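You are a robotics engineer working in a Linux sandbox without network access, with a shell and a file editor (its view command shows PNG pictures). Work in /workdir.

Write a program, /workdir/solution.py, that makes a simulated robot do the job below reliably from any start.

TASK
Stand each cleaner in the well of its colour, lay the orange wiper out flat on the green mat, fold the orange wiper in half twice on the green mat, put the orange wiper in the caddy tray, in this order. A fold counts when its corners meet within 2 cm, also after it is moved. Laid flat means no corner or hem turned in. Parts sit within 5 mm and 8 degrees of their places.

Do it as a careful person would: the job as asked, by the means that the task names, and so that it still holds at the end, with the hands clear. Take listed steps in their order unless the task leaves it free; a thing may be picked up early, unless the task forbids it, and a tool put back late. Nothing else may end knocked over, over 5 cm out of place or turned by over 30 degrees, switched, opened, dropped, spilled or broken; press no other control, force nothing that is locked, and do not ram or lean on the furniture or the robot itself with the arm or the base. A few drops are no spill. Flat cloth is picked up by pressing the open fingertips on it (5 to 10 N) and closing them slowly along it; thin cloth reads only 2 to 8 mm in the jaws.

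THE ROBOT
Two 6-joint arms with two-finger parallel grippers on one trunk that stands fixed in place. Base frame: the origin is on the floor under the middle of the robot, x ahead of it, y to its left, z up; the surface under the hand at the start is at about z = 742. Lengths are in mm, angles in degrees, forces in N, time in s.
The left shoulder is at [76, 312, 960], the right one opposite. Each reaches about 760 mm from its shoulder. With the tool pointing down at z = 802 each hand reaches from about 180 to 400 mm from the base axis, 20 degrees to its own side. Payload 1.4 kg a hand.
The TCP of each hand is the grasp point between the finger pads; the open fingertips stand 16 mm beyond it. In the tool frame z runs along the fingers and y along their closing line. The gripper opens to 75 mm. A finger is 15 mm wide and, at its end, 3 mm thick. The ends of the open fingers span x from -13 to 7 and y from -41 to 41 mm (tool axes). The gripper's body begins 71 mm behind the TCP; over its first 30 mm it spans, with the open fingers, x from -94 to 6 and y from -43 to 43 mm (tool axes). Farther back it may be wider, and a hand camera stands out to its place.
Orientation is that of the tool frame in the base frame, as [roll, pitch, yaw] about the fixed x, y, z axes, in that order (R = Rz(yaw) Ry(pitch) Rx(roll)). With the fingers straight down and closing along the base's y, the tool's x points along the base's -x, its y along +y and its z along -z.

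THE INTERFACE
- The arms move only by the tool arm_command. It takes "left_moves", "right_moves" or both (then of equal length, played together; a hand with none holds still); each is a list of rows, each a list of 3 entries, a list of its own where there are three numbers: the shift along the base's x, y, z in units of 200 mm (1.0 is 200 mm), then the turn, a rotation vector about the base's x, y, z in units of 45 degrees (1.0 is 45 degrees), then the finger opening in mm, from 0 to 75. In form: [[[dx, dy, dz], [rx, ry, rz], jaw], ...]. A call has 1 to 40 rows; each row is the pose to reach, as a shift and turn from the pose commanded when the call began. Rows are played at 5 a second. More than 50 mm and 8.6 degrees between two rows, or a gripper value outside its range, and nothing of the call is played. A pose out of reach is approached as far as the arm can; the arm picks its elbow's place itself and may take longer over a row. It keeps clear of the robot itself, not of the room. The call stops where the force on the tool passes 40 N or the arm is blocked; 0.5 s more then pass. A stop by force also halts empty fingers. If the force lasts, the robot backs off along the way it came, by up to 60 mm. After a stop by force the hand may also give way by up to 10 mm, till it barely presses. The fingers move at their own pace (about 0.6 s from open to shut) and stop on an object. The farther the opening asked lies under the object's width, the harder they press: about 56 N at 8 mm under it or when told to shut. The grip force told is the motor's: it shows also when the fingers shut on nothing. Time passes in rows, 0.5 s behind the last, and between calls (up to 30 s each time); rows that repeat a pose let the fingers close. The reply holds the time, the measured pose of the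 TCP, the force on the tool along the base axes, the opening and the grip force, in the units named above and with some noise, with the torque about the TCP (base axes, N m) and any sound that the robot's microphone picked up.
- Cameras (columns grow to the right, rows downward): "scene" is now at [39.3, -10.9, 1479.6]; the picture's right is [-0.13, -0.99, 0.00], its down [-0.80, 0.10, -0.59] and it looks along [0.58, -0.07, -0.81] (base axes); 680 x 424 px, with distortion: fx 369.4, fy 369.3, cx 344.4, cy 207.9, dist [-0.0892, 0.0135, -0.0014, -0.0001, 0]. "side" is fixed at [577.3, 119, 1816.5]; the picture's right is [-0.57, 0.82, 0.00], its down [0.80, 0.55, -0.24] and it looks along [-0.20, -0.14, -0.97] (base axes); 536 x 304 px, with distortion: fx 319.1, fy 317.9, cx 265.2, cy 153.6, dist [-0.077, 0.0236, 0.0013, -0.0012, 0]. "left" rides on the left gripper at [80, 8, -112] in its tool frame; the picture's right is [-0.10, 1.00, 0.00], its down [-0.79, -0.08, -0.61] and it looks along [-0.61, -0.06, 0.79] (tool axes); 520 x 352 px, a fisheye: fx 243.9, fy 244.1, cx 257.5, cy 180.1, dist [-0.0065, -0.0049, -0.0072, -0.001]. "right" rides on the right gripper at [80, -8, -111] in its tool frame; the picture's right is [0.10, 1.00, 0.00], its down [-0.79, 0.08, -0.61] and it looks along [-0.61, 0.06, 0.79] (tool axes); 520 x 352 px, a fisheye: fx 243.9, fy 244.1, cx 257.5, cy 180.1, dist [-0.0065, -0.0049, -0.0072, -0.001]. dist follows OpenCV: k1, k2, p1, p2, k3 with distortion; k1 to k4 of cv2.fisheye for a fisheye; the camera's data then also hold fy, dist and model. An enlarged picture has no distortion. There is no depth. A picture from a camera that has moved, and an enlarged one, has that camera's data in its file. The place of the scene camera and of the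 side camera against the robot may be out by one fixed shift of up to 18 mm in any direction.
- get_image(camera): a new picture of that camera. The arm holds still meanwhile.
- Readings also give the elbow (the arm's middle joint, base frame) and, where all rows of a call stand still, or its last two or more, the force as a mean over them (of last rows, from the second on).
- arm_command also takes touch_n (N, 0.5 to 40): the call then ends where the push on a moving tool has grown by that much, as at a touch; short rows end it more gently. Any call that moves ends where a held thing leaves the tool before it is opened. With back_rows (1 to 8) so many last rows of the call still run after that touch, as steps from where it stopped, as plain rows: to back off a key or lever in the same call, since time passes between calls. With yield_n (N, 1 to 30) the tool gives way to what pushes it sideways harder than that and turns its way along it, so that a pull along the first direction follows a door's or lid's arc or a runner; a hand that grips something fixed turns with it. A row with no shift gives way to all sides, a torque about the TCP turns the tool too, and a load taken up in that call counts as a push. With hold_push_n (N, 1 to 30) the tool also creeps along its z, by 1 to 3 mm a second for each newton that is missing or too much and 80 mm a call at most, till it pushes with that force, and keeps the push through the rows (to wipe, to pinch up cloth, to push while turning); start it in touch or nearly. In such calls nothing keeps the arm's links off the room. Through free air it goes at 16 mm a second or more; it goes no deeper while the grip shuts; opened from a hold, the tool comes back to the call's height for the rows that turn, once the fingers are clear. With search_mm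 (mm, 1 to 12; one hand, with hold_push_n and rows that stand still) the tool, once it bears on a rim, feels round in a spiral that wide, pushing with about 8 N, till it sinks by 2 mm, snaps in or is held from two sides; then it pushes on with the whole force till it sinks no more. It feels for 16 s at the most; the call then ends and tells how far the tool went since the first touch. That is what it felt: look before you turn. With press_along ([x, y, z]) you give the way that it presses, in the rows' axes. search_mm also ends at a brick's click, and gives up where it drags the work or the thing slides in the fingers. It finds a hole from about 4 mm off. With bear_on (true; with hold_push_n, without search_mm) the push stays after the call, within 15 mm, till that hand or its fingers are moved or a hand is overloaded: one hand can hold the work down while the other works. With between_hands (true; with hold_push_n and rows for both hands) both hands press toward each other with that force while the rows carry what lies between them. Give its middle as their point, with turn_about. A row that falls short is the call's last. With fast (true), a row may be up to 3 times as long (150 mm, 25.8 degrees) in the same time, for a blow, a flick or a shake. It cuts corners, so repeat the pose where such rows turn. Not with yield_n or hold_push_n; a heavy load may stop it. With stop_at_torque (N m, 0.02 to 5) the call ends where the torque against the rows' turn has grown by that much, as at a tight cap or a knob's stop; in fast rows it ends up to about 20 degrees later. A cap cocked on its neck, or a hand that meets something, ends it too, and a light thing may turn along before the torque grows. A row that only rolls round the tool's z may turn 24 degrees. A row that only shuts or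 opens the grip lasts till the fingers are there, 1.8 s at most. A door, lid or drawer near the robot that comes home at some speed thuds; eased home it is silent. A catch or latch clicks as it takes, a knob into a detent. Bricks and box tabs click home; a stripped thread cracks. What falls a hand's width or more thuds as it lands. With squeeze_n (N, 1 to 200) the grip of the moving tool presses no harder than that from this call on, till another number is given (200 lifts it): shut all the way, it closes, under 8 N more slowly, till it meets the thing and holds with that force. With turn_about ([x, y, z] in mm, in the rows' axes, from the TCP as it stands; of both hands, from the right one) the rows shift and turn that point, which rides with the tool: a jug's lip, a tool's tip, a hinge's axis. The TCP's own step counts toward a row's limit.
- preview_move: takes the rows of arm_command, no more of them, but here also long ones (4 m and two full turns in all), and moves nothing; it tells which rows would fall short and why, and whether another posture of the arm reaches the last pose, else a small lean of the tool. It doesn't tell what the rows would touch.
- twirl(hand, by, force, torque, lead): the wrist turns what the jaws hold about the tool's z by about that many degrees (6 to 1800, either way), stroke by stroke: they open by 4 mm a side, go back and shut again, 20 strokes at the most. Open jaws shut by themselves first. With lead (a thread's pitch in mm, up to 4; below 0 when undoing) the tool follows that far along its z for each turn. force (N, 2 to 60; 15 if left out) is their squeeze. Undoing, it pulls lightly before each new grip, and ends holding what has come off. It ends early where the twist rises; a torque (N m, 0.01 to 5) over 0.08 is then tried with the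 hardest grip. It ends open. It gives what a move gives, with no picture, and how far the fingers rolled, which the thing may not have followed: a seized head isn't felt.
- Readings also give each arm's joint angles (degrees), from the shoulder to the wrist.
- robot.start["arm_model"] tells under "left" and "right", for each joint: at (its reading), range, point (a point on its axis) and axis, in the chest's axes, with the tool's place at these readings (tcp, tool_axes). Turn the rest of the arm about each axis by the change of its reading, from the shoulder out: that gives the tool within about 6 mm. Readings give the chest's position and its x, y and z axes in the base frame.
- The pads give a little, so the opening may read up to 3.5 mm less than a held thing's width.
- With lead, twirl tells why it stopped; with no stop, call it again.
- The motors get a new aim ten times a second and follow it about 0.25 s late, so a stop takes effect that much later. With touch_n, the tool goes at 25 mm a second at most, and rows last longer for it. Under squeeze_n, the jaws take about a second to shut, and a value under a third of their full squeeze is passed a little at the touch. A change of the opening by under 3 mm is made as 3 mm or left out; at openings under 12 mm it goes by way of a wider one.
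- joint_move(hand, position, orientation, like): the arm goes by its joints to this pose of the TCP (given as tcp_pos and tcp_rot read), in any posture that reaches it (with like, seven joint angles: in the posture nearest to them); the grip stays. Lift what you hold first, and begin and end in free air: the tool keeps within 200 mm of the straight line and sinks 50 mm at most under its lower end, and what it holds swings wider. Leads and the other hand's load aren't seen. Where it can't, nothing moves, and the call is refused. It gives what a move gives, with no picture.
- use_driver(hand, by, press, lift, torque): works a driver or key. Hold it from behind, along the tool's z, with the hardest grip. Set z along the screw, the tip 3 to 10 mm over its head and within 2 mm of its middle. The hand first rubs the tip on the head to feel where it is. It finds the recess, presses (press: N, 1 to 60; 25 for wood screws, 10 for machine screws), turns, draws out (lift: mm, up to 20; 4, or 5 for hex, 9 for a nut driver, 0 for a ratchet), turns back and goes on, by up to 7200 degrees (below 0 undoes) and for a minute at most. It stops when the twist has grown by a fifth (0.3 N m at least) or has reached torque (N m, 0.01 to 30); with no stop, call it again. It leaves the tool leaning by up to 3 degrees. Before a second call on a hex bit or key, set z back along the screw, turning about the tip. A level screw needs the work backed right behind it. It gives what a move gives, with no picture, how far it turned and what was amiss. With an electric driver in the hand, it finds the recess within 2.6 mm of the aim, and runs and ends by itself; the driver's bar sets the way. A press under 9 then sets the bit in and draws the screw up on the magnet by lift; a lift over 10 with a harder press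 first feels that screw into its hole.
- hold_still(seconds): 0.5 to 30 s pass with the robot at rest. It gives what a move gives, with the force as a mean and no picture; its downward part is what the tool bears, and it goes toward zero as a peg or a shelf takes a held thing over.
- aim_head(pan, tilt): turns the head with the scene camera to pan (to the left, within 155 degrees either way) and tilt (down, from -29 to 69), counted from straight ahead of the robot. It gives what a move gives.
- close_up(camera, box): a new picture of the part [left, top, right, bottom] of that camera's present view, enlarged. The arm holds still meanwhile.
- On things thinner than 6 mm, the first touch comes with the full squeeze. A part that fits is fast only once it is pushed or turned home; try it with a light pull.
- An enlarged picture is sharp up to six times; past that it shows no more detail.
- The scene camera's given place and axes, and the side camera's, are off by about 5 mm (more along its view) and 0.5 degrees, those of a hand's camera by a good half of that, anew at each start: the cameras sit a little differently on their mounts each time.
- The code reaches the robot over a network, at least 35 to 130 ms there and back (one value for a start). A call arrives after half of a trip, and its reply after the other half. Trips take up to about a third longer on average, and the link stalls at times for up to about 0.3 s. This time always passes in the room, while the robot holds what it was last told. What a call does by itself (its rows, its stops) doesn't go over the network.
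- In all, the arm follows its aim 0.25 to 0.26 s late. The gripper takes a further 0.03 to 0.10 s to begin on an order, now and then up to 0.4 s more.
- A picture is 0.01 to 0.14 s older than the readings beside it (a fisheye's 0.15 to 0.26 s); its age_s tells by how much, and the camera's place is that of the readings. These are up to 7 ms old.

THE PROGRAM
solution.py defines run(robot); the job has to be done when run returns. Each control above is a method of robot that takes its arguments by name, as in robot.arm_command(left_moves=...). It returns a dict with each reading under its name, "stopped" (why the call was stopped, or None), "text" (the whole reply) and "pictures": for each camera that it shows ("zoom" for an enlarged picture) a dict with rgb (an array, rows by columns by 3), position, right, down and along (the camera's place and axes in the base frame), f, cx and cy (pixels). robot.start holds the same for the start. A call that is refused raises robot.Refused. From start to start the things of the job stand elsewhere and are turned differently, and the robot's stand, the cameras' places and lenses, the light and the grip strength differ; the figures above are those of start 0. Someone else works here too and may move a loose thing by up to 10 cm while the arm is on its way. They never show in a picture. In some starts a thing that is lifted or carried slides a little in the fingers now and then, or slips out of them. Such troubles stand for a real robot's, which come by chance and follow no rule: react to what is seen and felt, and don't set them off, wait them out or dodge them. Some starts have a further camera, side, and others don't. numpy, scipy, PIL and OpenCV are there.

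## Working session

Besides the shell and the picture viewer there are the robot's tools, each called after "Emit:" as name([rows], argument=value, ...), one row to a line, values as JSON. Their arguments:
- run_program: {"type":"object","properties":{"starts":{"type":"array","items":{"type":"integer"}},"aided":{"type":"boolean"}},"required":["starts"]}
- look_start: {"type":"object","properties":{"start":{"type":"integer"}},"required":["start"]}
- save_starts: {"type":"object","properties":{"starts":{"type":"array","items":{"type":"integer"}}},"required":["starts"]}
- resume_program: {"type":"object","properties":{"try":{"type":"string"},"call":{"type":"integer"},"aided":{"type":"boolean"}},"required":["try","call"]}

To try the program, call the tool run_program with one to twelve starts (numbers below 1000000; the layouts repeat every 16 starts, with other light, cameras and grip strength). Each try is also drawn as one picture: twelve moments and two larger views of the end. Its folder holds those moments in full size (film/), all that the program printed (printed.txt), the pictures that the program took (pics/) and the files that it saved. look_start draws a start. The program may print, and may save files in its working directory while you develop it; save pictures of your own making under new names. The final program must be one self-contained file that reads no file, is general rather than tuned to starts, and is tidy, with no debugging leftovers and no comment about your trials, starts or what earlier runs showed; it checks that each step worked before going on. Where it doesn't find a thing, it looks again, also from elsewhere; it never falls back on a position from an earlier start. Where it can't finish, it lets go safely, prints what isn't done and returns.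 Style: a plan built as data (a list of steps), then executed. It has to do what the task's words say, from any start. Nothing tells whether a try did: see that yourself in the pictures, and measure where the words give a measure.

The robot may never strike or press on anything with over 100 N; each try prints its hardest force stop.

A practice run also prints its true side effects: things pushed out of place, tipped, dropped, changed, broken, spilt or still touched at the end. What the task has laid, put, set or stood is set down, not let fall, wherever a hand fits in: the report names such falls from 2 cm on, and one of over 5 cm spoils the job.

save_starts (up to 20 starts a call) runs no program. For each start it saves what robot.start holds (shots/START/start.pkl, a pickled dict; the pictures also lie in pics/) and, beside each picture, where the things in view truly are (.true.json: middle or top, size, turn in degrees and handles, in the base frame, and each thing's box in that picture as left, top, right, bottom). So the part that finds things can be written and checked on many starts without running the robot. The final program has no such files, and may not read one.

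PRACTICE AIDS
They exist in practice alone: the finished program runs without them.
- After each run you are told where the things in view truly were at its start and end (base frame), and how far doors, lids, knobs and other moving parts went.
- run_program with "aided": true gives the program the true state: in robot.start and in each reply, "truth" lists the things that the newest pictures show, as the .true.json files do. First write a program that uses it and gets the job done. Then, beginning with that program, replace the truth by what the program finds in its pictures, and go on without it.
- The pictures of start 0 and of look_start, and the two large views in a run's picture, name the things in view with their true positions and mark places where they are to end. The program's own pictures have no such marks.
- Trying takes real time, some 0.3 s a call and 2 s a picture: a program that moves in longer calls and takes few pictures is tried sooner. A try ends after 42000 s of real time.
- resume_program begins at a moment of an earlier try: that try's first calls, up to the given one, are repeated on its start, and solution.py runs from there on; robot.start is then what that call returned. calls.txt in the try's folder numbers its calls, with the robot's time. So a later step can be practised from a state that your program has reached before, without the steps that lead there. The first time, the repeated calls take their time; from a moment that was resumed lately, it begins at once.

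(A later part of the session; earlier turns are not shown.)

View /workdir/v/m.png

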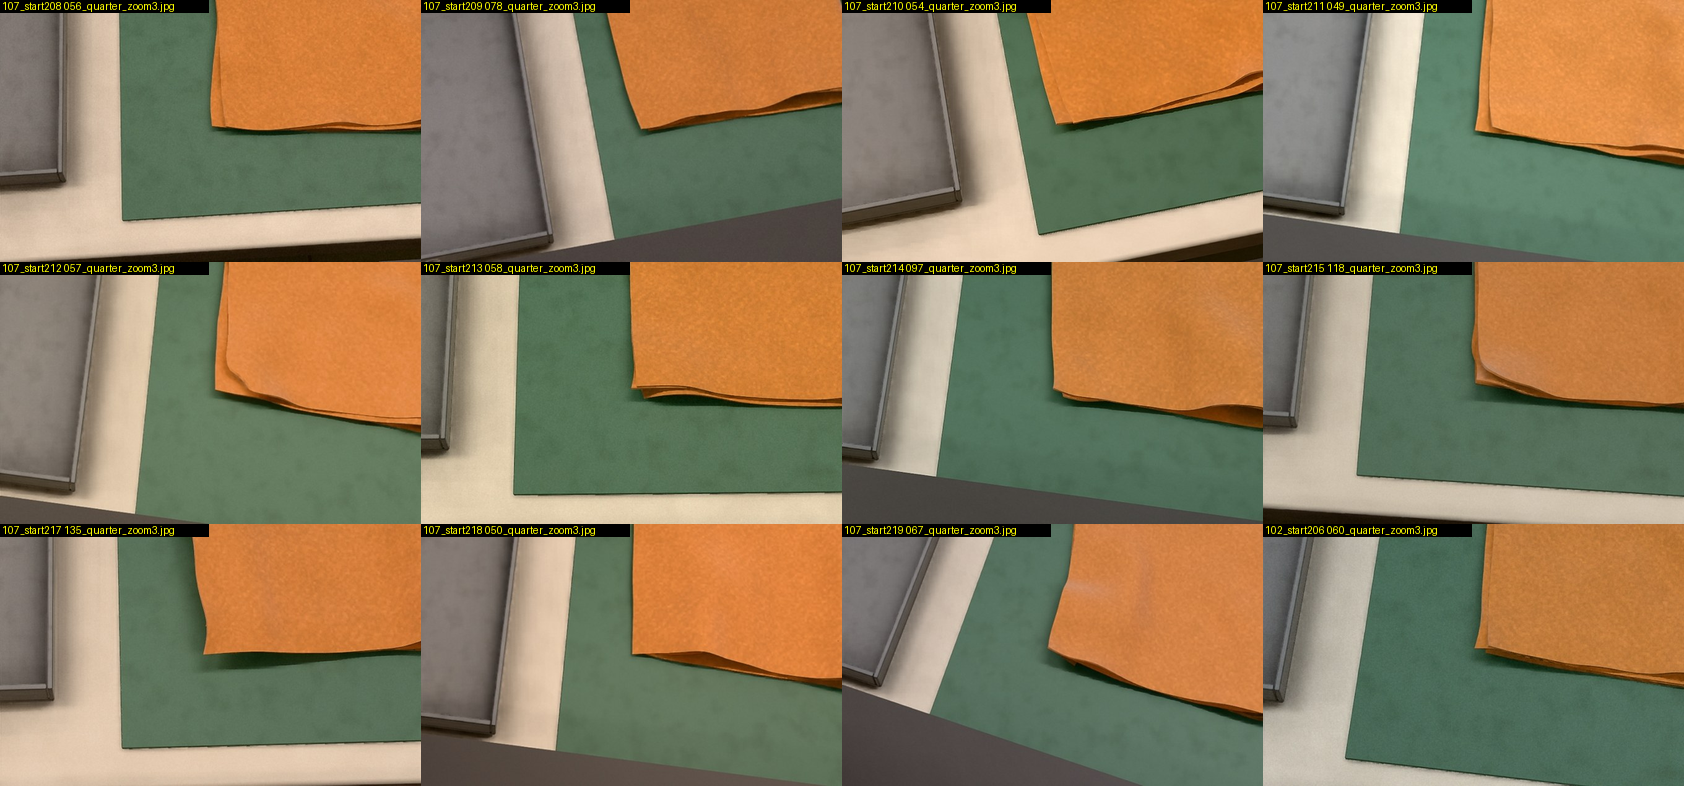

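```bash
cd /workdir && wc -l src/*.py && cat src/50_cleaners.py
```

```text
   306 src/10_geometry.py
   194 src/20_rig.py
    76 src/30_vision.py
   199 src/40_bench.py
   551 src/50_cleaners.py
   230 src/60_cloth.py
   247 src/70_spread.py
   166 src/80_fold.py
    50 src/90_plan.py
  2019 total


# ------------------------------------------------------------- the cleaners

# hole is the radius of the cleaner's well, and seat its place along the row of wells.
Cleaner = namedtuple("Cleaner", "name colour radius height cap_radius cap_height hole seat")
CLEANERS = (Cleaner("contact cleaner can", "red", 22.0, 125.0, 20.9, 30.0, 23.0, 66.5),
            Cleaner("alcohol bottle", "blue", 18.2, 100.0, 11.4, 21.0, 20.0, 12.5),
            Cleaner("swab tube", "green", 15.0, 90.0, 13.5, 21.5, 16.0, -34.5),
            Cleaner("grease pen", "yellow", 10.0, 110.0, 9.0, 21.0, 11.0, -74.5))
RIM_Z, FLOOR_Z = 778.0, 744.0
RING = 3.5  # the width of the coloured ring round each well

# How to move a cleaner: the poses that grip it where it is and in its well, each with the way that leads out.
Transfer = namedtuple("Transfer", "cleaner hand pick pick_exit place place_exit")
Ways = namedtuple("Ways", "poses exits cost gaps")


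class Rod(namedtuple("Rod", "top axis")):
    """A cleaner's pose: the middle of its top, and the way from there to its foot."""

    def at(self, depth):
        return self.top + np.multiply.outer(depth, self.axis)

    def placed(self, pose):
        return Rod(pose.pos + pose.rot @ self.top, pose.rot @ self.axis)


def barrel(rod, radius, depths, count=48):
    """Circles round a rod at these depths below its top."""
    first, second = np.linalg.svd(rod.axis[None])[2][1:]
    circle = radius * toward(np.arange(count) * 360 / count) @ [first, second]
    return (rod.at(depths)[:, None] + circle).reshape(-1, 3)


def hull(pixels):
    return pixels[cv2.convexHull(np.float32(pixels), returnPoints=False)[:, 0]]


def silhouette(picture, rod, radius, depths):
    """A mask of the pixels that show a rod between two depths."""
    polygon = np.int32(np.round(hull(picture.pixels(barrel(rod, radius, depths)))))
    return cv2.fillConvexPoly(np.zeros(picture.rgb.shape[:2], np.uint8), polygon, 1) > 0


def beyond(polygon, pixels):
    """How far each pixel lies outside a convex polygon."""
    normals = -leftward(unit(np.roll(polygon, -1, axis=0) - polygon))
    return (pixels @ normals.T - (polygon * normals).sum(axis=1)).max(axis=1)


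def sight_caps(picture, cleaner, guess, spread, hinges=()):
    """The poses that explain a patch of a cleaner's colour as its cap, each after how well it does, best first.

    The top may lie off the guess by spread along the three axes, and the rod may have turned about the hinges."""
    def moved(x):
        return Rod(guess.top + x[:3] * spread, turn(x[3:] @ np.reshape(hinges, (-1, 3))) @ guess.axis)

    def shape(x):
        return hull(picture.pixels(barrel(moved(x), cleaner.cap_radius, (0, cleaner.cap_height))))

    brush = cv2.getStructuringElement(cv2.MORPH_ELLIPSE, (1 + 2 * int(np.ptp(shape(np.zeros(3 + len(hinges))), axis=0).min() / 9),) * 2)
    labels, _ = ndimage.label(cv2.morphologyEx(np.uint8(mask_of(picture, cleaner.colour)), cv2.MORPH_OPEN, brush))
    found = [(0.0, guess)]
    for label in 1 + np.flatnonzero(np.bincount(labels.ravel())[1:] > 20):
        patch = np.argwhere(labels == label)[:, ::-1]
        across = np.linalg.svd(picture.rays(patch.mean(axis=0))[None])[2][1:]
        middle = guess.at(cleaner.cap_height / 2)
        x = vec(np.linalg.pinv(across * spread) @ across @ (picture.pos - middle), np.zeros(len(hinges)))
        if length(x) > 3 or not 0.35 < len(patch) / max(cv2.contourArea(np.float32(shape(x))), 1) < 2.2:
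            continue
        border = outline(labels == label)
        x = robust_fit(lambda x: beyond(shape(x), border) + 0.9, x, (6, 1), lambda x: x, 5 / len(border) ** 0.5)
        shared = np.sum(beyond(shape(x), patch) < 0)
        found.append((shared / (cv2.contourArea(np.float32(shape(x))) + len(patch) - shared), moved(x)))
    return sorted(found, key=lambda item: -item[0])


def sight_fallen(picture, cleaner, middle):
    """The pose near a point that best explains a picture as one of a lying cleaner, after how well it does."""
    shade = cv2.GaussianBlur(np.log(np.float32(picture.rgb) + 12), (0, 0), 1.5)
    grain = length(middle - picture.pos) / picture.lens[0, 0]
    edges = np.tanh(np.hypot(*np.gradient(shade, grain, axis=(0, 1))).max(axis=-1) / 0.06)
    seen = np.fft.rfft2([mask_of(picture, cleaner.colour), edges])
    best = 0.0, None
    for axis in at_height(toward(np.arange(0, 360, 4)), 0):
        part = functools.partial(silhouette, picture, Rod(middle - cleaner.height / 2 * axis, axis))
        cap, body = part(cleaner.cap_radius, (0, cleaner.cap_height)), part(cleaner.radius, (cleaner.cap_height, cleaner.height))
        cap &= ~body | ((picture.pos - middle) @ axis < 0)
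        label = part(cleaner.radius + 1, (cleaner.cap_height + 8, cleaner.height))
        plain = part(cleaner.radius + 8, (-8, cleaner.height + 8)) & ~label & ~part(cleaner.cap_radius + 1, (-1, cleaner.cap_height))
        rim = body & ~part(cleaner.radius - 1.5, (cleaner.cap_height - 20, cleaner.height - 1.5))
        wanted = np.fft.rfft2([(1.0 * cap - plain) / max(cap.sum(), 1), rim / max(rim.sum(), 1)])
        votes = np.fft.irfft2((seen * wanted.conj()).sum(axis=0), cap.shape) / 2
        if votes.max() > best[0]:
            shift = wrap(vec(*np.unravel_index(np.argmax(votes), votes.shape))[::-1], picture.size)
            place = vec(picture.places(picture.pixels(middle) + shift, middle[2]), middle[2])
            best = votes.max(), Rod(place - cleaner.height / 2 * axis, axis)
    return best


class Row(namedtuple("Row", "middle yaw")):
    """The caddy's row of wells; yaw is the heading from the tray to the wells."""

    def at(self, ahead, left):
        axis = toward(self.yaw)
        return self.middle + at_height(np.multiply.outer(ahead, axis) + np.multiply.outer(left, leftward(axis)), 0)

    def well(self, cleaner):
        return self.at(0, cleaner.seat)


def sight_wells(picture, guess, reach, cleaners, hidden):
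    """The row of wells within reach of the guess, by the rings for these cleaners, or None.

    hidden are cleaners with their poses, in front of the rings."""
    masks = {cleaner: np.uint8(mask_of(picture, cleaner.colour)) for cleaner in cleaners}
    for cleaner, rod in hidden:
        masks[cleaner][silhouette(picture, rod, cleaner.radius + 1, (0, cleaner.height))] = 0
    steps = np.arange(-reach - 100, reach + 100.1, 1.5)
    ground = guess.middle + at_height(np.stack(np.meshgrid(steps, steps), axis=-1), 0)
    pixels = picture.pixels(ground)
    around = np.hypot(*np.meshgrid(*[np.arange(-33, 33.1, 1.5)] * 2))
    scores = {}
    for cleaner, mask in masks.items():
        ring, beside = (abs(around - cleaner.hole - RING / 2 - off) < 1.6 for off in (0, 5))
        scores[cleaner] = cv2.filter2D(sample(mask, pixels) * picture.inside(pixels), -1,
                                       ring / ring.sum() - beside / beside.sum())
    yaws = guess.yaw + (np.arange(-30, 30.1, 1.5) if len(cleaners) > 1 else vec(0))
    votes = np.array([sum(np.roll(score, -np.int32(np.round(cleaner.seat * leftward(toward(yaw)) / 1.5))[::-1], (0, 1))
                          for cleaner, score in scores.items()) for yaw in yaws])
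    k, *cell = np.unravel_index(np.argmax(votes), votes.shape)
    if votes.max() < 0.15 + 0.1 * len(cleaners):
        return None
    row = Row(ground[tuple(cell)], yaws[k])
    rays = {cleaner: picture.rays(np.argwhere(mask)[:, ::-1]) for cleaner, mask in masks.items() if mask.any()}

    def misses(x):
        moved = Row(row.middle + x[:3], row.yaw + x[3])
        return [length(strike(picture.pos, part, moved.middle[2]) - moved.well(cleaner)[:2]) - cleaner.hole - RING / 2
                for cleaner, part in rays.items()]

    x, whole = np.zeros(4), rays
    for band in (4.5, 3.2):
        rays = whole
        rays = {cleaner: part[abs(miss) < band] for (cleaner, part), miss in zip(whole.items(), misses(x))}
        x = robust_fit(lambda x: vec(*misses(x)), x, (6,), lambda x: x / 8, 8 / sum(map(len, rays.values())) ** 0.5)
    return Row(row.middle + x[:3], row.yaw + x[3])


def sight_foot(picture, cleaner, well, rod, spread, resting):
    """The middle of a well and the shift of a held cleaner, from how its foot covers the dark hole; or None.

    The cleaner may lie off its guess by the rows of spread; a resting one stands on the rim."""
    def cover(shift, growth):
        sole = barrel(rod, cleaner.radius + growth - 1, (cleaner.height,))
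        side = barrel(rod, cleaner.radius + growth, cleaner.height - vec(2, 45))
        return hull(picture.pixels(np.vstack([sole, side]) + shift))

    def border(mask):
        pixels = np.argwhere(mask & ~ndimage.binary_erosion(mask, border_value=1))[::2, ::-1]
        return pixels[length(strike(picture.pos, picture.rays(pixels), well[2]) - well[:2]) < cleaner.hole + 7]

    dark = cv2.GaussianBlur(np.float32(picture.rgb), (0, 0), 0.8).max(axis=-1) < 18
    inner = border(ndimage.binary_opening(dark, iterations=2))
    outer = border(ndimage.binary_closing(dark | mask_of(picture, cleaner.colour), iterations=2))
    outer = outer[beyond(cover(3 * rod.axis, 2), outer) > 0]
    if min(len(inner), len(outer)) < 50:
        return None
    rays, grain = (picture.rays(inner), picture.rays(outer)), length(well - picture.pos) / picture.lens[0, 0]

    def misses(x):
        hole, ring = (length(strike(picture.pos, part, well[2] + x[2]) - well[:2] - x[:2]) - cleaner.hole for part in rays)
        return vec(np.maximum(hole, -grain * beyond(cover(x[3:6] @ spread, x[6]), inner)), ring - RING) + grain / 2

    def prior(x):
        height = (rod.at(cleaner.height) + x[3:6] @ spread - well - x[:3])[2]
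        return vec(x[:3] / 3, x[3:6], x[6] / 0.35, resting * height / 0.2)

    fits = [robust_fit(misses, vec(np.zeros(5), slide, 0), (1.2, 0.4, 0.15), prior, 40 / len(inner) ** 0.5)
            for slide in (0, -1.2, 1.2)]
    x = min(fits, key=lambda x: np.minimum(abs(misses(x)), 0.5).sum())
    LOG('     fit', x[:3], x[3:6] * length(spread), x[6], 100 * np.mean(abs(misses(x)) < 0.35))  #dev
    SHOT(picture, 'foot', lines=[barrel(Rod(well + x[:3], UP), cleaner.hole, (0,)), barrel(rod, cleaner.radius + x[6], (cleaner.height - 2,)) + x[3:6] @ spread], extra=dict(colour=cleaner.colour, well=well, rod=rod, spread=spread, resting=resting))  #dev
    return (well + x[:3], x[3:6] @ spread) if np.mean(abs(misses(x)) < 0.35) > 0.45 else None


class Caddy:
    """Finding the cleaners and standing them in their wells."""

    LEANS = np.arange(-20, 70, 6.0)
    DEPTHS = vec(12, 5)  # of the grip, below the cap
    AZIMUTHS = np.arange(-130, 131, 10.0)
    SLANTS = vec(0.8, 0.2)  # of the way in and out: 1 is along the fingers, 0 straight up

    # From the middle of the row of wells: how far ahead and to the left, half the size, and the top.
    PARTS = {"wells": (0, -2, (32, 100), RIM_Z), "front rim": (-229, -2, (3, 100), 768),
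             "left rim": (-131, 96, (100, 3), 768), "right rim": (-131, -100, (100, 3), 768)}

    def __init__(self, bench):
        self.bench, self.rig = bench, bench.rig
        self.row, self.seated, self.doubted = None, set(), set()
        self.rods, self.fallen = {}, {}  # the poses of the upright cleaners, and of those that lie

    def seat(self, cleaner):
        return Rod(at_height(self.row.well(cleaner), FLOOR_Z + cleaner.height), -UP)

    @staticmethod
    def post(cleaner, rod):
        return Post(rod.top[:2], cleaner.radius, rod.top[2])

    def find_upright(self, cleaner, camera, picture):
        """Where a cleaner stands by a camera's picture, with a closer look if that is news; or None."""
        def raised(rod, z):
            return Rod(vec(strike(picture.pos, rod.top - picture.pos, z), z), -UP)

        def matches(rod, other):
            return length(raised(rod, other.top[2]).top - other.top) < 5

        anywhere = Rod(vec(self.bench.on_mat(170, 250), TABLE_Z + cleaner.height), -UP)
        rods = [rod for match, rod in sight_caps(picture, cleaner, anywhere, vec(130, 170, 0.2)) if match > 0.5]
        if cleaner in self.rods and any(matches(rod, self.rods[cleaner]) for rod in rods):
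            return self.rods[cleaner]
        for rod in rods[:4]:
            closer = self.rig.look_at(camera, barrel(rod, 45, (-70, 40)))
            match, rod = sight_caps(closer, cleaner, rod, vec(35, 35, 0.2))[0]
            LOG('  closer', cleaner.colour, 100 * match)  #dev
            if match > 0.79:
                if matches(rod, self.seat(cleaner)):
                    return self.seat(cleaner)
                on_caddy = self.bench.things["wells"].distance(rod.at(cleaner.height - 10)) < cleaner.radius - 6
                return raised(rod, RIM_Z + cleaner.height) if on_caddy else rod
        return None

    def find_fallen(self, cleaner, camera, picture):
        """Where a cleaner lies, by closer looks at the patches of its colour in a camera's picture; or None."""
        labels, count = ndimage.label(mask_of(picture, cleaner.colour))
        patches = [picture.places(np.argwhere(labels == label)[:, ::-1], TABLE_Z + cleaner.radius) for label in 1 + np.arange(count)]
        places = [patch.mean(axis=0) for patch in patches if 3 < patch.std(axis=0).min() and length(patch.std(axis=0)) < 40]
        best = 0.8, None
        for place in sorted(places, key=lambda place: length(place - self.row.at(100, 0)[:2]))[:5]:
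            ground = FLOOR_Z if abs(place - self.bench.tray[0]).max() < 96 else TABLE_Z
            closer = self.rig.look_at(camera, barrel(Rod(vec(place, ground), UP), cleaner.height + 15, (0, 30)))
            match, rod = sight_fallen(closer, cleaner, vec(place, ground + cleaner.radius))
            if match > best[0] and self.bench.things["wells"].distance(rod.at(vec(10, 45, 80))).min() > 0:
                best = match, rod
        LOG('  fallen?', cleaner.colour, 100 * best[0], ERR(self.bench, cleaner, best[1]))  #dev
        return best[1]

    def locate(self, cleaner, camera, picture):
        """Take note of where a cleaner is; tell whether it was seen."""
        upright = self.find_upright(cleaner, camera, picture)
        fallen = None if upright else self.find_fallen(cleaner, camera, picture)
        LOG('survey', cleaner.colour, upright and upright.top, fallen, ERR(self.bench, cleaner, upright or fallen))  #dev
        self.rods.pop(cleaner, None)
        self.fallen.pop(cleaner, None)
        self.seated.discard(cleaner)
        if upright:
            self.rods[cleaner], self.bench.things[cleaner.name] = upright, self.post(cleaner, upright)
            if upright.top[2] == self.seat(cleaner).top[2]:
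                self.seated.add(cleaner)
        if fallen:
            self.fallen[cleaner] = fallen
            self.bench.things[cleaner.name] = Link(fallen.at(8), fallen.at(cleaner.height - 8), cleaner.radius)
< truncated lines 276-326 >
...""
        well = self.row.well(cleaner)
        eyes = placed(poses, self.rig.mounts[hand].pos[None]) + (RIM_Z - FLOOR_Z) * UP
        gap = post.distance(well + (eyes - well) * np.linspace(0.05, 0.8, 16)[:, None]).min(axis=-1)
        return 300 * np.clip(0.9 - gap / cleaner.radius, 0, 1) ** 2

    def choose(self):
        """The transfer with which the safest order of all that are still to be made begins, after its cost."""
        waiting = [cleaner for cleaner in self.rods if cleaner not in self.seated]
        options, blind = {}, {}
        for cleaner, hand in itertools.product(waiting, HANDS):
            others = {(other, seated): [self.post(other, self.seat(other) if seated else self.rods[other])]
                      for other in self.rods for seated in (False, True) if other != cleaner}
            options[cleaner, hand] = (
                self.ways_in(hand, cleaner, self.rods[cleaner], 2 * cleaner.radius + 18, 20, others),
                self.ways_in(hand, cleaner, self.seat(cleaner), 2 * cleaner.radius + 8, 50, others))
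            blind[cleaner, hand] = {key: self.blindness(hand, cleaner, options[cleaner, hand][1].poses, post)
                                    for key, (post,) in others.items()}

        @functools.cache
        def best(cleaner, seated):
            found = []
            for hand in HANDS:
                costs, around = [], [(other, other in seated) for other in self.rods if other != cleaner]
                for _, _, cost, gaps in options[cleaner, hand]:
                    gap = np.min([gaps[key] for key in ["fixed", *around]], axis=0)
                    costs.append(cost + 0.25 * np.maximum(18 - gap, 0) ** 2 + 1000 * (gap < 2))
                costs[1] += sum(blind[cleaner, hand][key] for key in around)
                total = sum(cost.min(axis=(2, 3)) for cost in costs)
                grip = np.unravel_index(np.argmin(total), total.shape)
                ends = []
                for (poses, exits, _, gaps), cost in zip(options[cleaner, hand], costs):
                    k = grip + np.unravel_index(np.argmin(cost[grip]), cost.shape[2:])
                    ends += [Pose(poses.pos[k], poses.rot[k]), exits[k]]
                found.append((total[grip], Transfer(cleaner, hand, *ends)))
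            return min(found, key=lambda item: item[0])

        orders = [[best(cleaner, frozenset(self.seated.union(order[:k]))) for k, cleaner in enumerate(order)]
                  for order in itertools.permutations(waiting)]
        order = min(orders, key=lambda order: sum(min(cost, 3000 - 100 * k) for k, (cost, _) in enumerate(order)))
        LOG('order', *[f"{t.cleaner.colour} {t.hand[0]} c{c:.0f} lean{np.degrees(np.arcsin(-t.pick.rot[2, 0])):.0f} az{heading(-leftward(t.pick.rot[:2, 1])):.0f}/{heading(-leftward(t.place.rot[:2, 1])):.0f} |" for c, t in order])  #dev
        return order[0]

    def any_ways_in(self, hand, cleaner, rod):
        """For each slope to a cleaner's length and each depth, the best way to grip it, however it lies."""
        arm, aside = self.rig.arms[hand], 9 + 0.35 * cleaner.radius
        slope, depth, spin, aside = np.meshgrid(np.arange(-132, 133, 6.0), cleaner.cap_height + vec(5, 14, 36, 60),
                                                np.arange(0, 360, 10.0), (0, -aside, aside), indexing="ij")
        tipped = turn(vec(-np.degrees(np.arccos(-rod.axis[2])) * leftward(rod.axis), 0))
        rots = tipped @ tool(spin.ravel(), slope.ravel()).reshape(*slope.shape, 3, 3)
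        poses = Pose(rod.at(depth) + aside[..., None] * rots[..., 1] - max(19 - cleaner.radius, 0) * rots[..., 2], rots)
        exits = -45 * rots[..., 2] + 40 * UP
        room = np.minimum(arm.room(poses), arm.room(shifted(poses, exits)))
        fit = (room > 4) & (rots[..., 2, 2] < -0.3) & (abs(rots[..., 2, 1]) < 0.36)
        gap, body = np.full(room.shape, -np.inf), gripper_points(2 * cleaner.radius + 18)
        ways = Pose(poses.pos[fit] + np.multiply.outer((0, 0.4, 1), exits[fit]), rots[fit])
        if fit.any():
            gap[fit] = np.min([arm.clearance(ways, body, self.bench.obstacles([cleaner.name])),
                               clearance(ways, body[body[:, 2] < -35], [TABLE]), 5 * (clearance(ways, body, [TABLE]) + 5)], axis=(0, 1))
        cost = (2 * np.maximum(12 - room, 0) + 0.25 * np.maximum(18 - gap, 0) ** 2 + 1000 * (gap < -6)
                + abs(aside) + 30 * abs(rots[..., 2, 1]) + 20 * (1 + rots[..., 2, 2]))
        best = *np.indices(cost.shape[:2]), *np.unravel_index(cost.reshape(*cost.shape[:2], -1).argmin(axis=2), cost.shape[2:])
        return Ways(Pose(poses.pos[best], rots[best]), exits[best], cost[best], gap[best])

    def choose_rescue(self, cleaner):
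        """The transfer that stands a lying cleaner in the tray, or lays it there so that the next one can; after its cost."""
        rod, found = self.fallen[cleaner], []
        for hand in HANDS:
            taken = self.any_ways_in(hand, cleaner, rod)
            stood = [self.any_ways_in(hand, cleaner, Rod(at_height(self.row.at(-125, left), FLOOR_Z + cleaner.height), -UP))
                     for left in (-30, 30)]
            middle = at_height(self.bench.tray[0], FLOOR_Z + cleaner.radius)
            laid = [self.any_ways_in(hand, cleaner, Rod(middle - cleaner.height / 2 * axis, axis))
                    for axis in at_height(toward(np.arange(0, 360, 45)), 0)]
            goals = [(ways, 0) for ways in stood] + [(ways, 60 + min((ways.cost + end.cost).min() for end in stood)) for ways in laid]
            for ways, more in goals:
                cost = taken.cost + ways.cost + more
                k = np.unravel_index(np.argmin(cost), cost.shape)
                found.append((cost[k], Transfer(cleaner, hand, *(part for (pos, rot), exits, _, _ in (taken, ways)
                                                                 for part in (Pose(pos[k], rot[k]), exits[k])))))
                if np.isfinite(cost[k]): LOG('   rescue', hand, round(cost[k]), round(more), 'slope', 6 * k[0] - 132, k[1], 'gaps', taken.gaps[k], ways.gaps[k], [(round(azimuth_of(p)), round(lean_of(p))) for p in found[-1][1][2::2]])  #dev
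        return min(found, key=lambda item: item[0])

    def pick(self, transfer):
        """Take an upright cleaner off the table, after a look with the hand's camera."""
        rig, cleaner, hand = self.rig, transfer.cleaner, transfer.hand
        self.bench.travel({hand: shifted(transfer.pick, transfer.pick_exit)}, {hand: 2 * cleaner.radius + 18})
        rig.wait(0.5)
        picture = rig.look(hand)
        SHOT(picture, 'before', marks=[r.top for r in self.rods.values()])  #dev
        for other in set(self.rods) - self.seated - self.doubted:
            known = self.rods[other]
            sightings = [(match, length(unit(rod.top - picture.pos) - unit(known.top - picture.pos)) > 0.07)
                         for match, rod in sight_caps(picture, other, known, vec(40, 40, 3)) if match]
            if sightings and sightings[0][0] > 0.87 and all(elsewhere for _, elsewhere in sightings):
                self.doubted.add(other)
                raise Trouble(f"the {other.name} seems to have been moved")
        known = self.rods[cleaner]
        picture = rig.look_at(hand, barrel(known, cleaner.cap_radius + 15, (-12, cleaner.cap_height + 12)))
        match, rod = sight_caps(picture, cleaner, known, vec(5, 5, 4))[0]
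        shift = rod.top - known.top
        LOG('  before', shift, 100 * match)  #dev
        if match < 0.6:
            raise Trouble(f"the {cleaner.name} is not where it was")
        self.doubted.clear()
        return self.grip(transfer._replace(pick=shifted(transfer.pick, shift)), rod)

    def grip(self, transfer, rod):
        """Go in and shut the fingers on a cleaner; tell its pose in the tool frame."""
        rig, (cleaner, hand, grip, *_) = self.rig, transfer
        rig.move({hand: shifted(grip, 0.5 * transfer.pick_exit)}, step=20)
        rig.move({hand: grip}, step=14)
        rig.settle({hand: grip})
        HAND(hand, f'  at grip {tip_of(grip)}')  #dev
        rig.stand({hand: np.linspace(rig.width(hand), 2 * cleaner.radius - 10, 6).tolist() + [0, 0]})
        HAND(hand, '  gripped')  #dev
        if abs(rig.width(hand) - 2 * cleaner.radius + 1.2) > 3:
            self.release(transfer, transfer.pick_exit, 20)
            raise Trouble(f"the fingers did not shut on the {cleaner.name}")
        pose = rig.pose(hand)
        return Rod((rod.top - pose.pos) @ pose.rot * [1, 0, 1], unit(rod.axis @ pose.rot * [1, 0, 1]))

    def carry(self, transfer, held, goal):
        cleaner, hand = transfer.cleaner, transfer.hand
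        load = barrel(held, cleaner.radius, np.linspace(0, cleaner.height, 8), 8)
        self.rig.move({hand: shifted(self.rig.pose(hand), 12 * UP)}, step=10)
        self.rig.move({hand: self.bench.route(hand, goal, [load], [cleaner.name])}, step=30)

    def lower(self, hand, forces):
        """Let the hand sink, with these forces in turn, till it bears on something."""
        for force in forces:
            height = self.rig.tip(hand)[2]
            self.rig.stand({hand: [0] * (3 + force)}, hold_push_n=force, press_along=[0, 0, -1])
            LOG('   lower', height - self.rig.tip(hand)[2], self.rig.state[hand + '_ft_force'])  #dev
            if height - self.rig.tip(hand)[2] < 0.8 * force + 1:
                return

    def release(self, transfer, way_out, play):
        width = max(2 * transfer.cleaner.radius, self.rig.width(transfer.hand))
        self.rig.stand({transfer.hand: np.minimum(width + vec(8, play), 75)})
        self.rig.move({transfer.hand: shifted(self.rig.pose(transfer.hand), way_out)}, step=20)

    def insert(self, transfer, held):
        """Bring a held cleaner's foot over its well, watching it, and lower it to the bottom."""
        rig, cleaner, hand = self.rig, transfer.cleaner, transfer.hand
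        self.carry(transfer, held, shifted(transfer.place, (RIM_Z - FLOOR_Z + 18) * UP))
        rig.wait(0.5)
        picture = rig.look_at(hand, barrel(Rod(self.row.well(cleaner), UP), cleaner.hole + 22, (0,)))
        row = sight_wells(picture, self.row, 18, [cleaner], [(cleaner, held.placed(rig.pose(hand)))])
        SHOT(picture, 'rings', lines=[barrel(Rod(row.well(cleaner), UP), cleaner.hole, (0,))] if row else [])  #dev
        if row is None:
            raise Trouble(f"the well of the {cleaner.name} is not where it was")
        LOG('  rings', row.middle - self.row.middle, ERR(self.bench, cleaner, held.placed(rig.pose(hand))))  #dev
        rot = turn(np.degrees(np.cross(transfer.place.rot @ held.axis, -UP))) @ transfer.place.rot
        spread = np.array([2 * np.cross([0, 1, 0], held.axis), [0, 1, 0], 4 * held.axis])
        well, foot = row.well(cleaner), held.at(cleaner.height)

        def watch(resting):
            pose = rig.pose(hand)
            picture = rig.look_at(hand, barrel(Rod(well, UP), cleaner.hole + 8, (0, 10)))
            seen = sight_foot(picture, cleaner, well, held.placed(pose), spread @ pose.rot.T, resting)
            if seen: LOG('   foot', placed(pose, (held.at(cleaner.height) + seen[1] @ pose.rot)[None])[0] - seen[0], 'resting' if resting else '')  #dev
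            else: LOG('   foot unseen')  #dev
            return (seen[0], held.at(cleaner.height) + seen[1] @ pose.rot) if seen else (well, foot)

        def depth():
            return well[2] - placed(rig.pose(hand), foot[None])[0, 2]

        for attempt in range(6):
            for height in (11, 7.5, 4.5, 2.5):
                rig.nudge(hand, Pose(well + height * UP - rot @ foot, rot))
                if height > 3:
                    well, foot = watch(resting=False)
            LOG('   FOOT', placed(rig.pose(hand), foot[None])[0] - well)  #dev
            self.lower(hand, (3, 4, 5, 5))
            if depth() > 7:
                break
            well, foot = watch(resting=True)
            held, spread = Rod(foot - cleaner.height * held.axis, held.axis), 0.8 * unit(spread)
            if abs(rig.width(hand) - 2 * cleaner.radius) > 5:
                raise Trouble(f"the {cleaner.name} has slipped in the fingers")
        else:
            raise Trouble(f"the {cleaner.name} does not go into its well")
        if depth() < RIM_Z - FLOOR_Z - 6:
            self.lower(hand, (8, 8))
        LOG('   END', placed(rig.pose(hand), foot[None])[0] - well, 'attempts', attempt + 1)  #dev
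        self.release(transfer, transfer.place_exit, 8)
        self.bench.things[cleaner.name] = self.post(cleaner, self.seat(cleaner))
        self.seated.add(cleaner)

    def set_down(self, transfer, held, place, way_out):
        self.carry(transfer, held, shifted(place, 12 * UP))
        self.rig.settle({transfer.hand: shifted(place, 8 * UP)})
        self.lower(transfer.hand, (3, 3, 3, 3))
        HAND(transfer.hand, f'  set down {tip_of(place)}')  #dev
        self.release(transfer, way_out, 20)

    def move(self, transfer):
        """Make one transfer; a cleaner that cannot be brought into its well is stood where it was."""
        held = self.pick(transfer)
        try:
            self.insert(transfer, held)
        except Trouble:
            if self.rig.jaw[transfer.hand] == 0 and self.rig.width(transfer.hand) > 10:
                self.set_down(transfer, held, transfer.pick, transfer.pick_exit)
            raise

    def rescue(self, transfer):
        cleaner, hand = transfer.cleaner, transfer.hand
        self.bench.travel({hand: shifted(transfer.pick, transfer.pick_exit)}, {hand: 2 * cleaner.radius + 18})
        held = self.grip(transfer, self.fallen[cleaner])
        SHOT(self.rig.look('scene'), 'rescue')  #dev
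        self.set_down(transfer, held, transfer.place, transfer.place_exit)
        rod = held.placed(transfer.place)
        self.bench.things[cleaner.name] = Link(rod.top, rod.at(cleaner.height), cleaner.radius)
        SHOT(self.rig.look('scene'), 'rescue')  #dev

    def fill(self):
        """Stand in its well each cleaner that is elsewhere."""
        for _ in CLEANERS:
            self.survey()
            if len(self.seated) == len(CLEANERS):
                return
            cost, transfer = self.choose() if self.seated != set(self.rods) else (np.inf, None)
            if cost >= 1000:
                for cleaner in set(CLEANERS) - {*self.rods, *self.fallen}:
                    self.search(cleaner)
                choices = [self.choose()] if self.seated != set(self.rods) else []
                cost, transfer = min([(np.inf, None), *choices, *map(self.choose_rescue, self.fallen)], key=lambda item: item[0])
            if cost >= 1000:
                raise Trouble("a cleaner is not to be seen, or no hand has room to take it")
            (self.rescue if transfer.cleaner in self.fallen else self.move)(transfer)
            self.bench.stand_back()

    def is_full(self):
        self.survey()
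        return len(self.seated) == len(CLEANERS)
```

```bash
cd /workdir && cat dev/t3.py && cat build.sh && cat dev/expF.py
```

```text
import sol,time,sys
from sol import *
lines=[]
sol.LOG=lambda *a: lines.append(a)
class R: arms={h:Arm(h) for h in HANDS}
def scene(mat):
    b=Bench(R); b.mat=vec(mat); c=Caddy(b); c.row=Row(vec(b.on_mat(64,327),RIM_Z),0.0); b.tray=c.row.at(-131,-2)[:2],0
    for name,(a,l,half,top) in b.NEIGHBOURS.items(): b.things[name]=Block(b.on_mat(a,l),0,half,TABLE_Z,top)
    for name,(a,l,half,top) in c.PARTS.items(): b.things[name]=Block(c.row.at(a,l)[:2],0,half,TABLE_Z,top)
    for k in CLEANERS: b.things[k.name]=c.post(k,c.seat(k))
    return b,c
rng=np.random.default_rng(int(sys.argv[1]))
for i in range(int(sys.argv[2])):
    mat=(rng.choice([360,410]),rng.choice([-245,-195,-145,-95,-45])); b,c=scene(mat); k=CLEANERS[i%4]
    hd=rng.uniform(-180,180) if i>3 else 90*(-1)**i; ax=vec(toward(hd),0); ahead=rng.uniform(100,220) if i>3 else 33+k.radius
    mid=at_height(c.row.at(ahead,rng.uniform(-110,110)),TABLE_Z+k.radius); c.fallen={k:Rod(mid-k.height/2*ax,ax)}
    lines.clear(); t=time.time(); cost,tr=c.choose_rescue(k)
    l=min(lines,key=lambda a:a[2],default=())
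    print(k.colour,mid[:2].round(),round(hd),'|',*[round(x) if isinstance(x,float) else x for x in l[1:]],f'{time.time()-t:.0f}s')
#!/bin/bash
# ./build.sh [extra files appended]  -> solution.py ; also dev/sol.py (sources only, importable)
cd /workdir; cat src/*.py > dev/sol.py; cat src/*.py "$@" > solution.py; python3 -c "import ast;ast.parse(open('solution.py').read())"

_BEGIN = BEGIN
def BEGIN(step):
    n = step.actions[-1].__name__
    if n == 'spread' and 'limit' not in _DEV:
        bench = step.actions[-1].__self__.bench; _DEV['limit'] = bench.rig.state['t'] + CFG['limit']; _DEV['bench'] = bench; save(bench.rig, bench); LOG('SEATED')
    _BEGIN(step)

def run2(robot):
    for t in robot.start.get('truth', []): _DEV.setdefault('truth', {})[t['name']] = t
    _DEV.setdefault('truth', {})
    LOG('LEFT', [s.name for s in execute(plan(Rig(robot)))])
```

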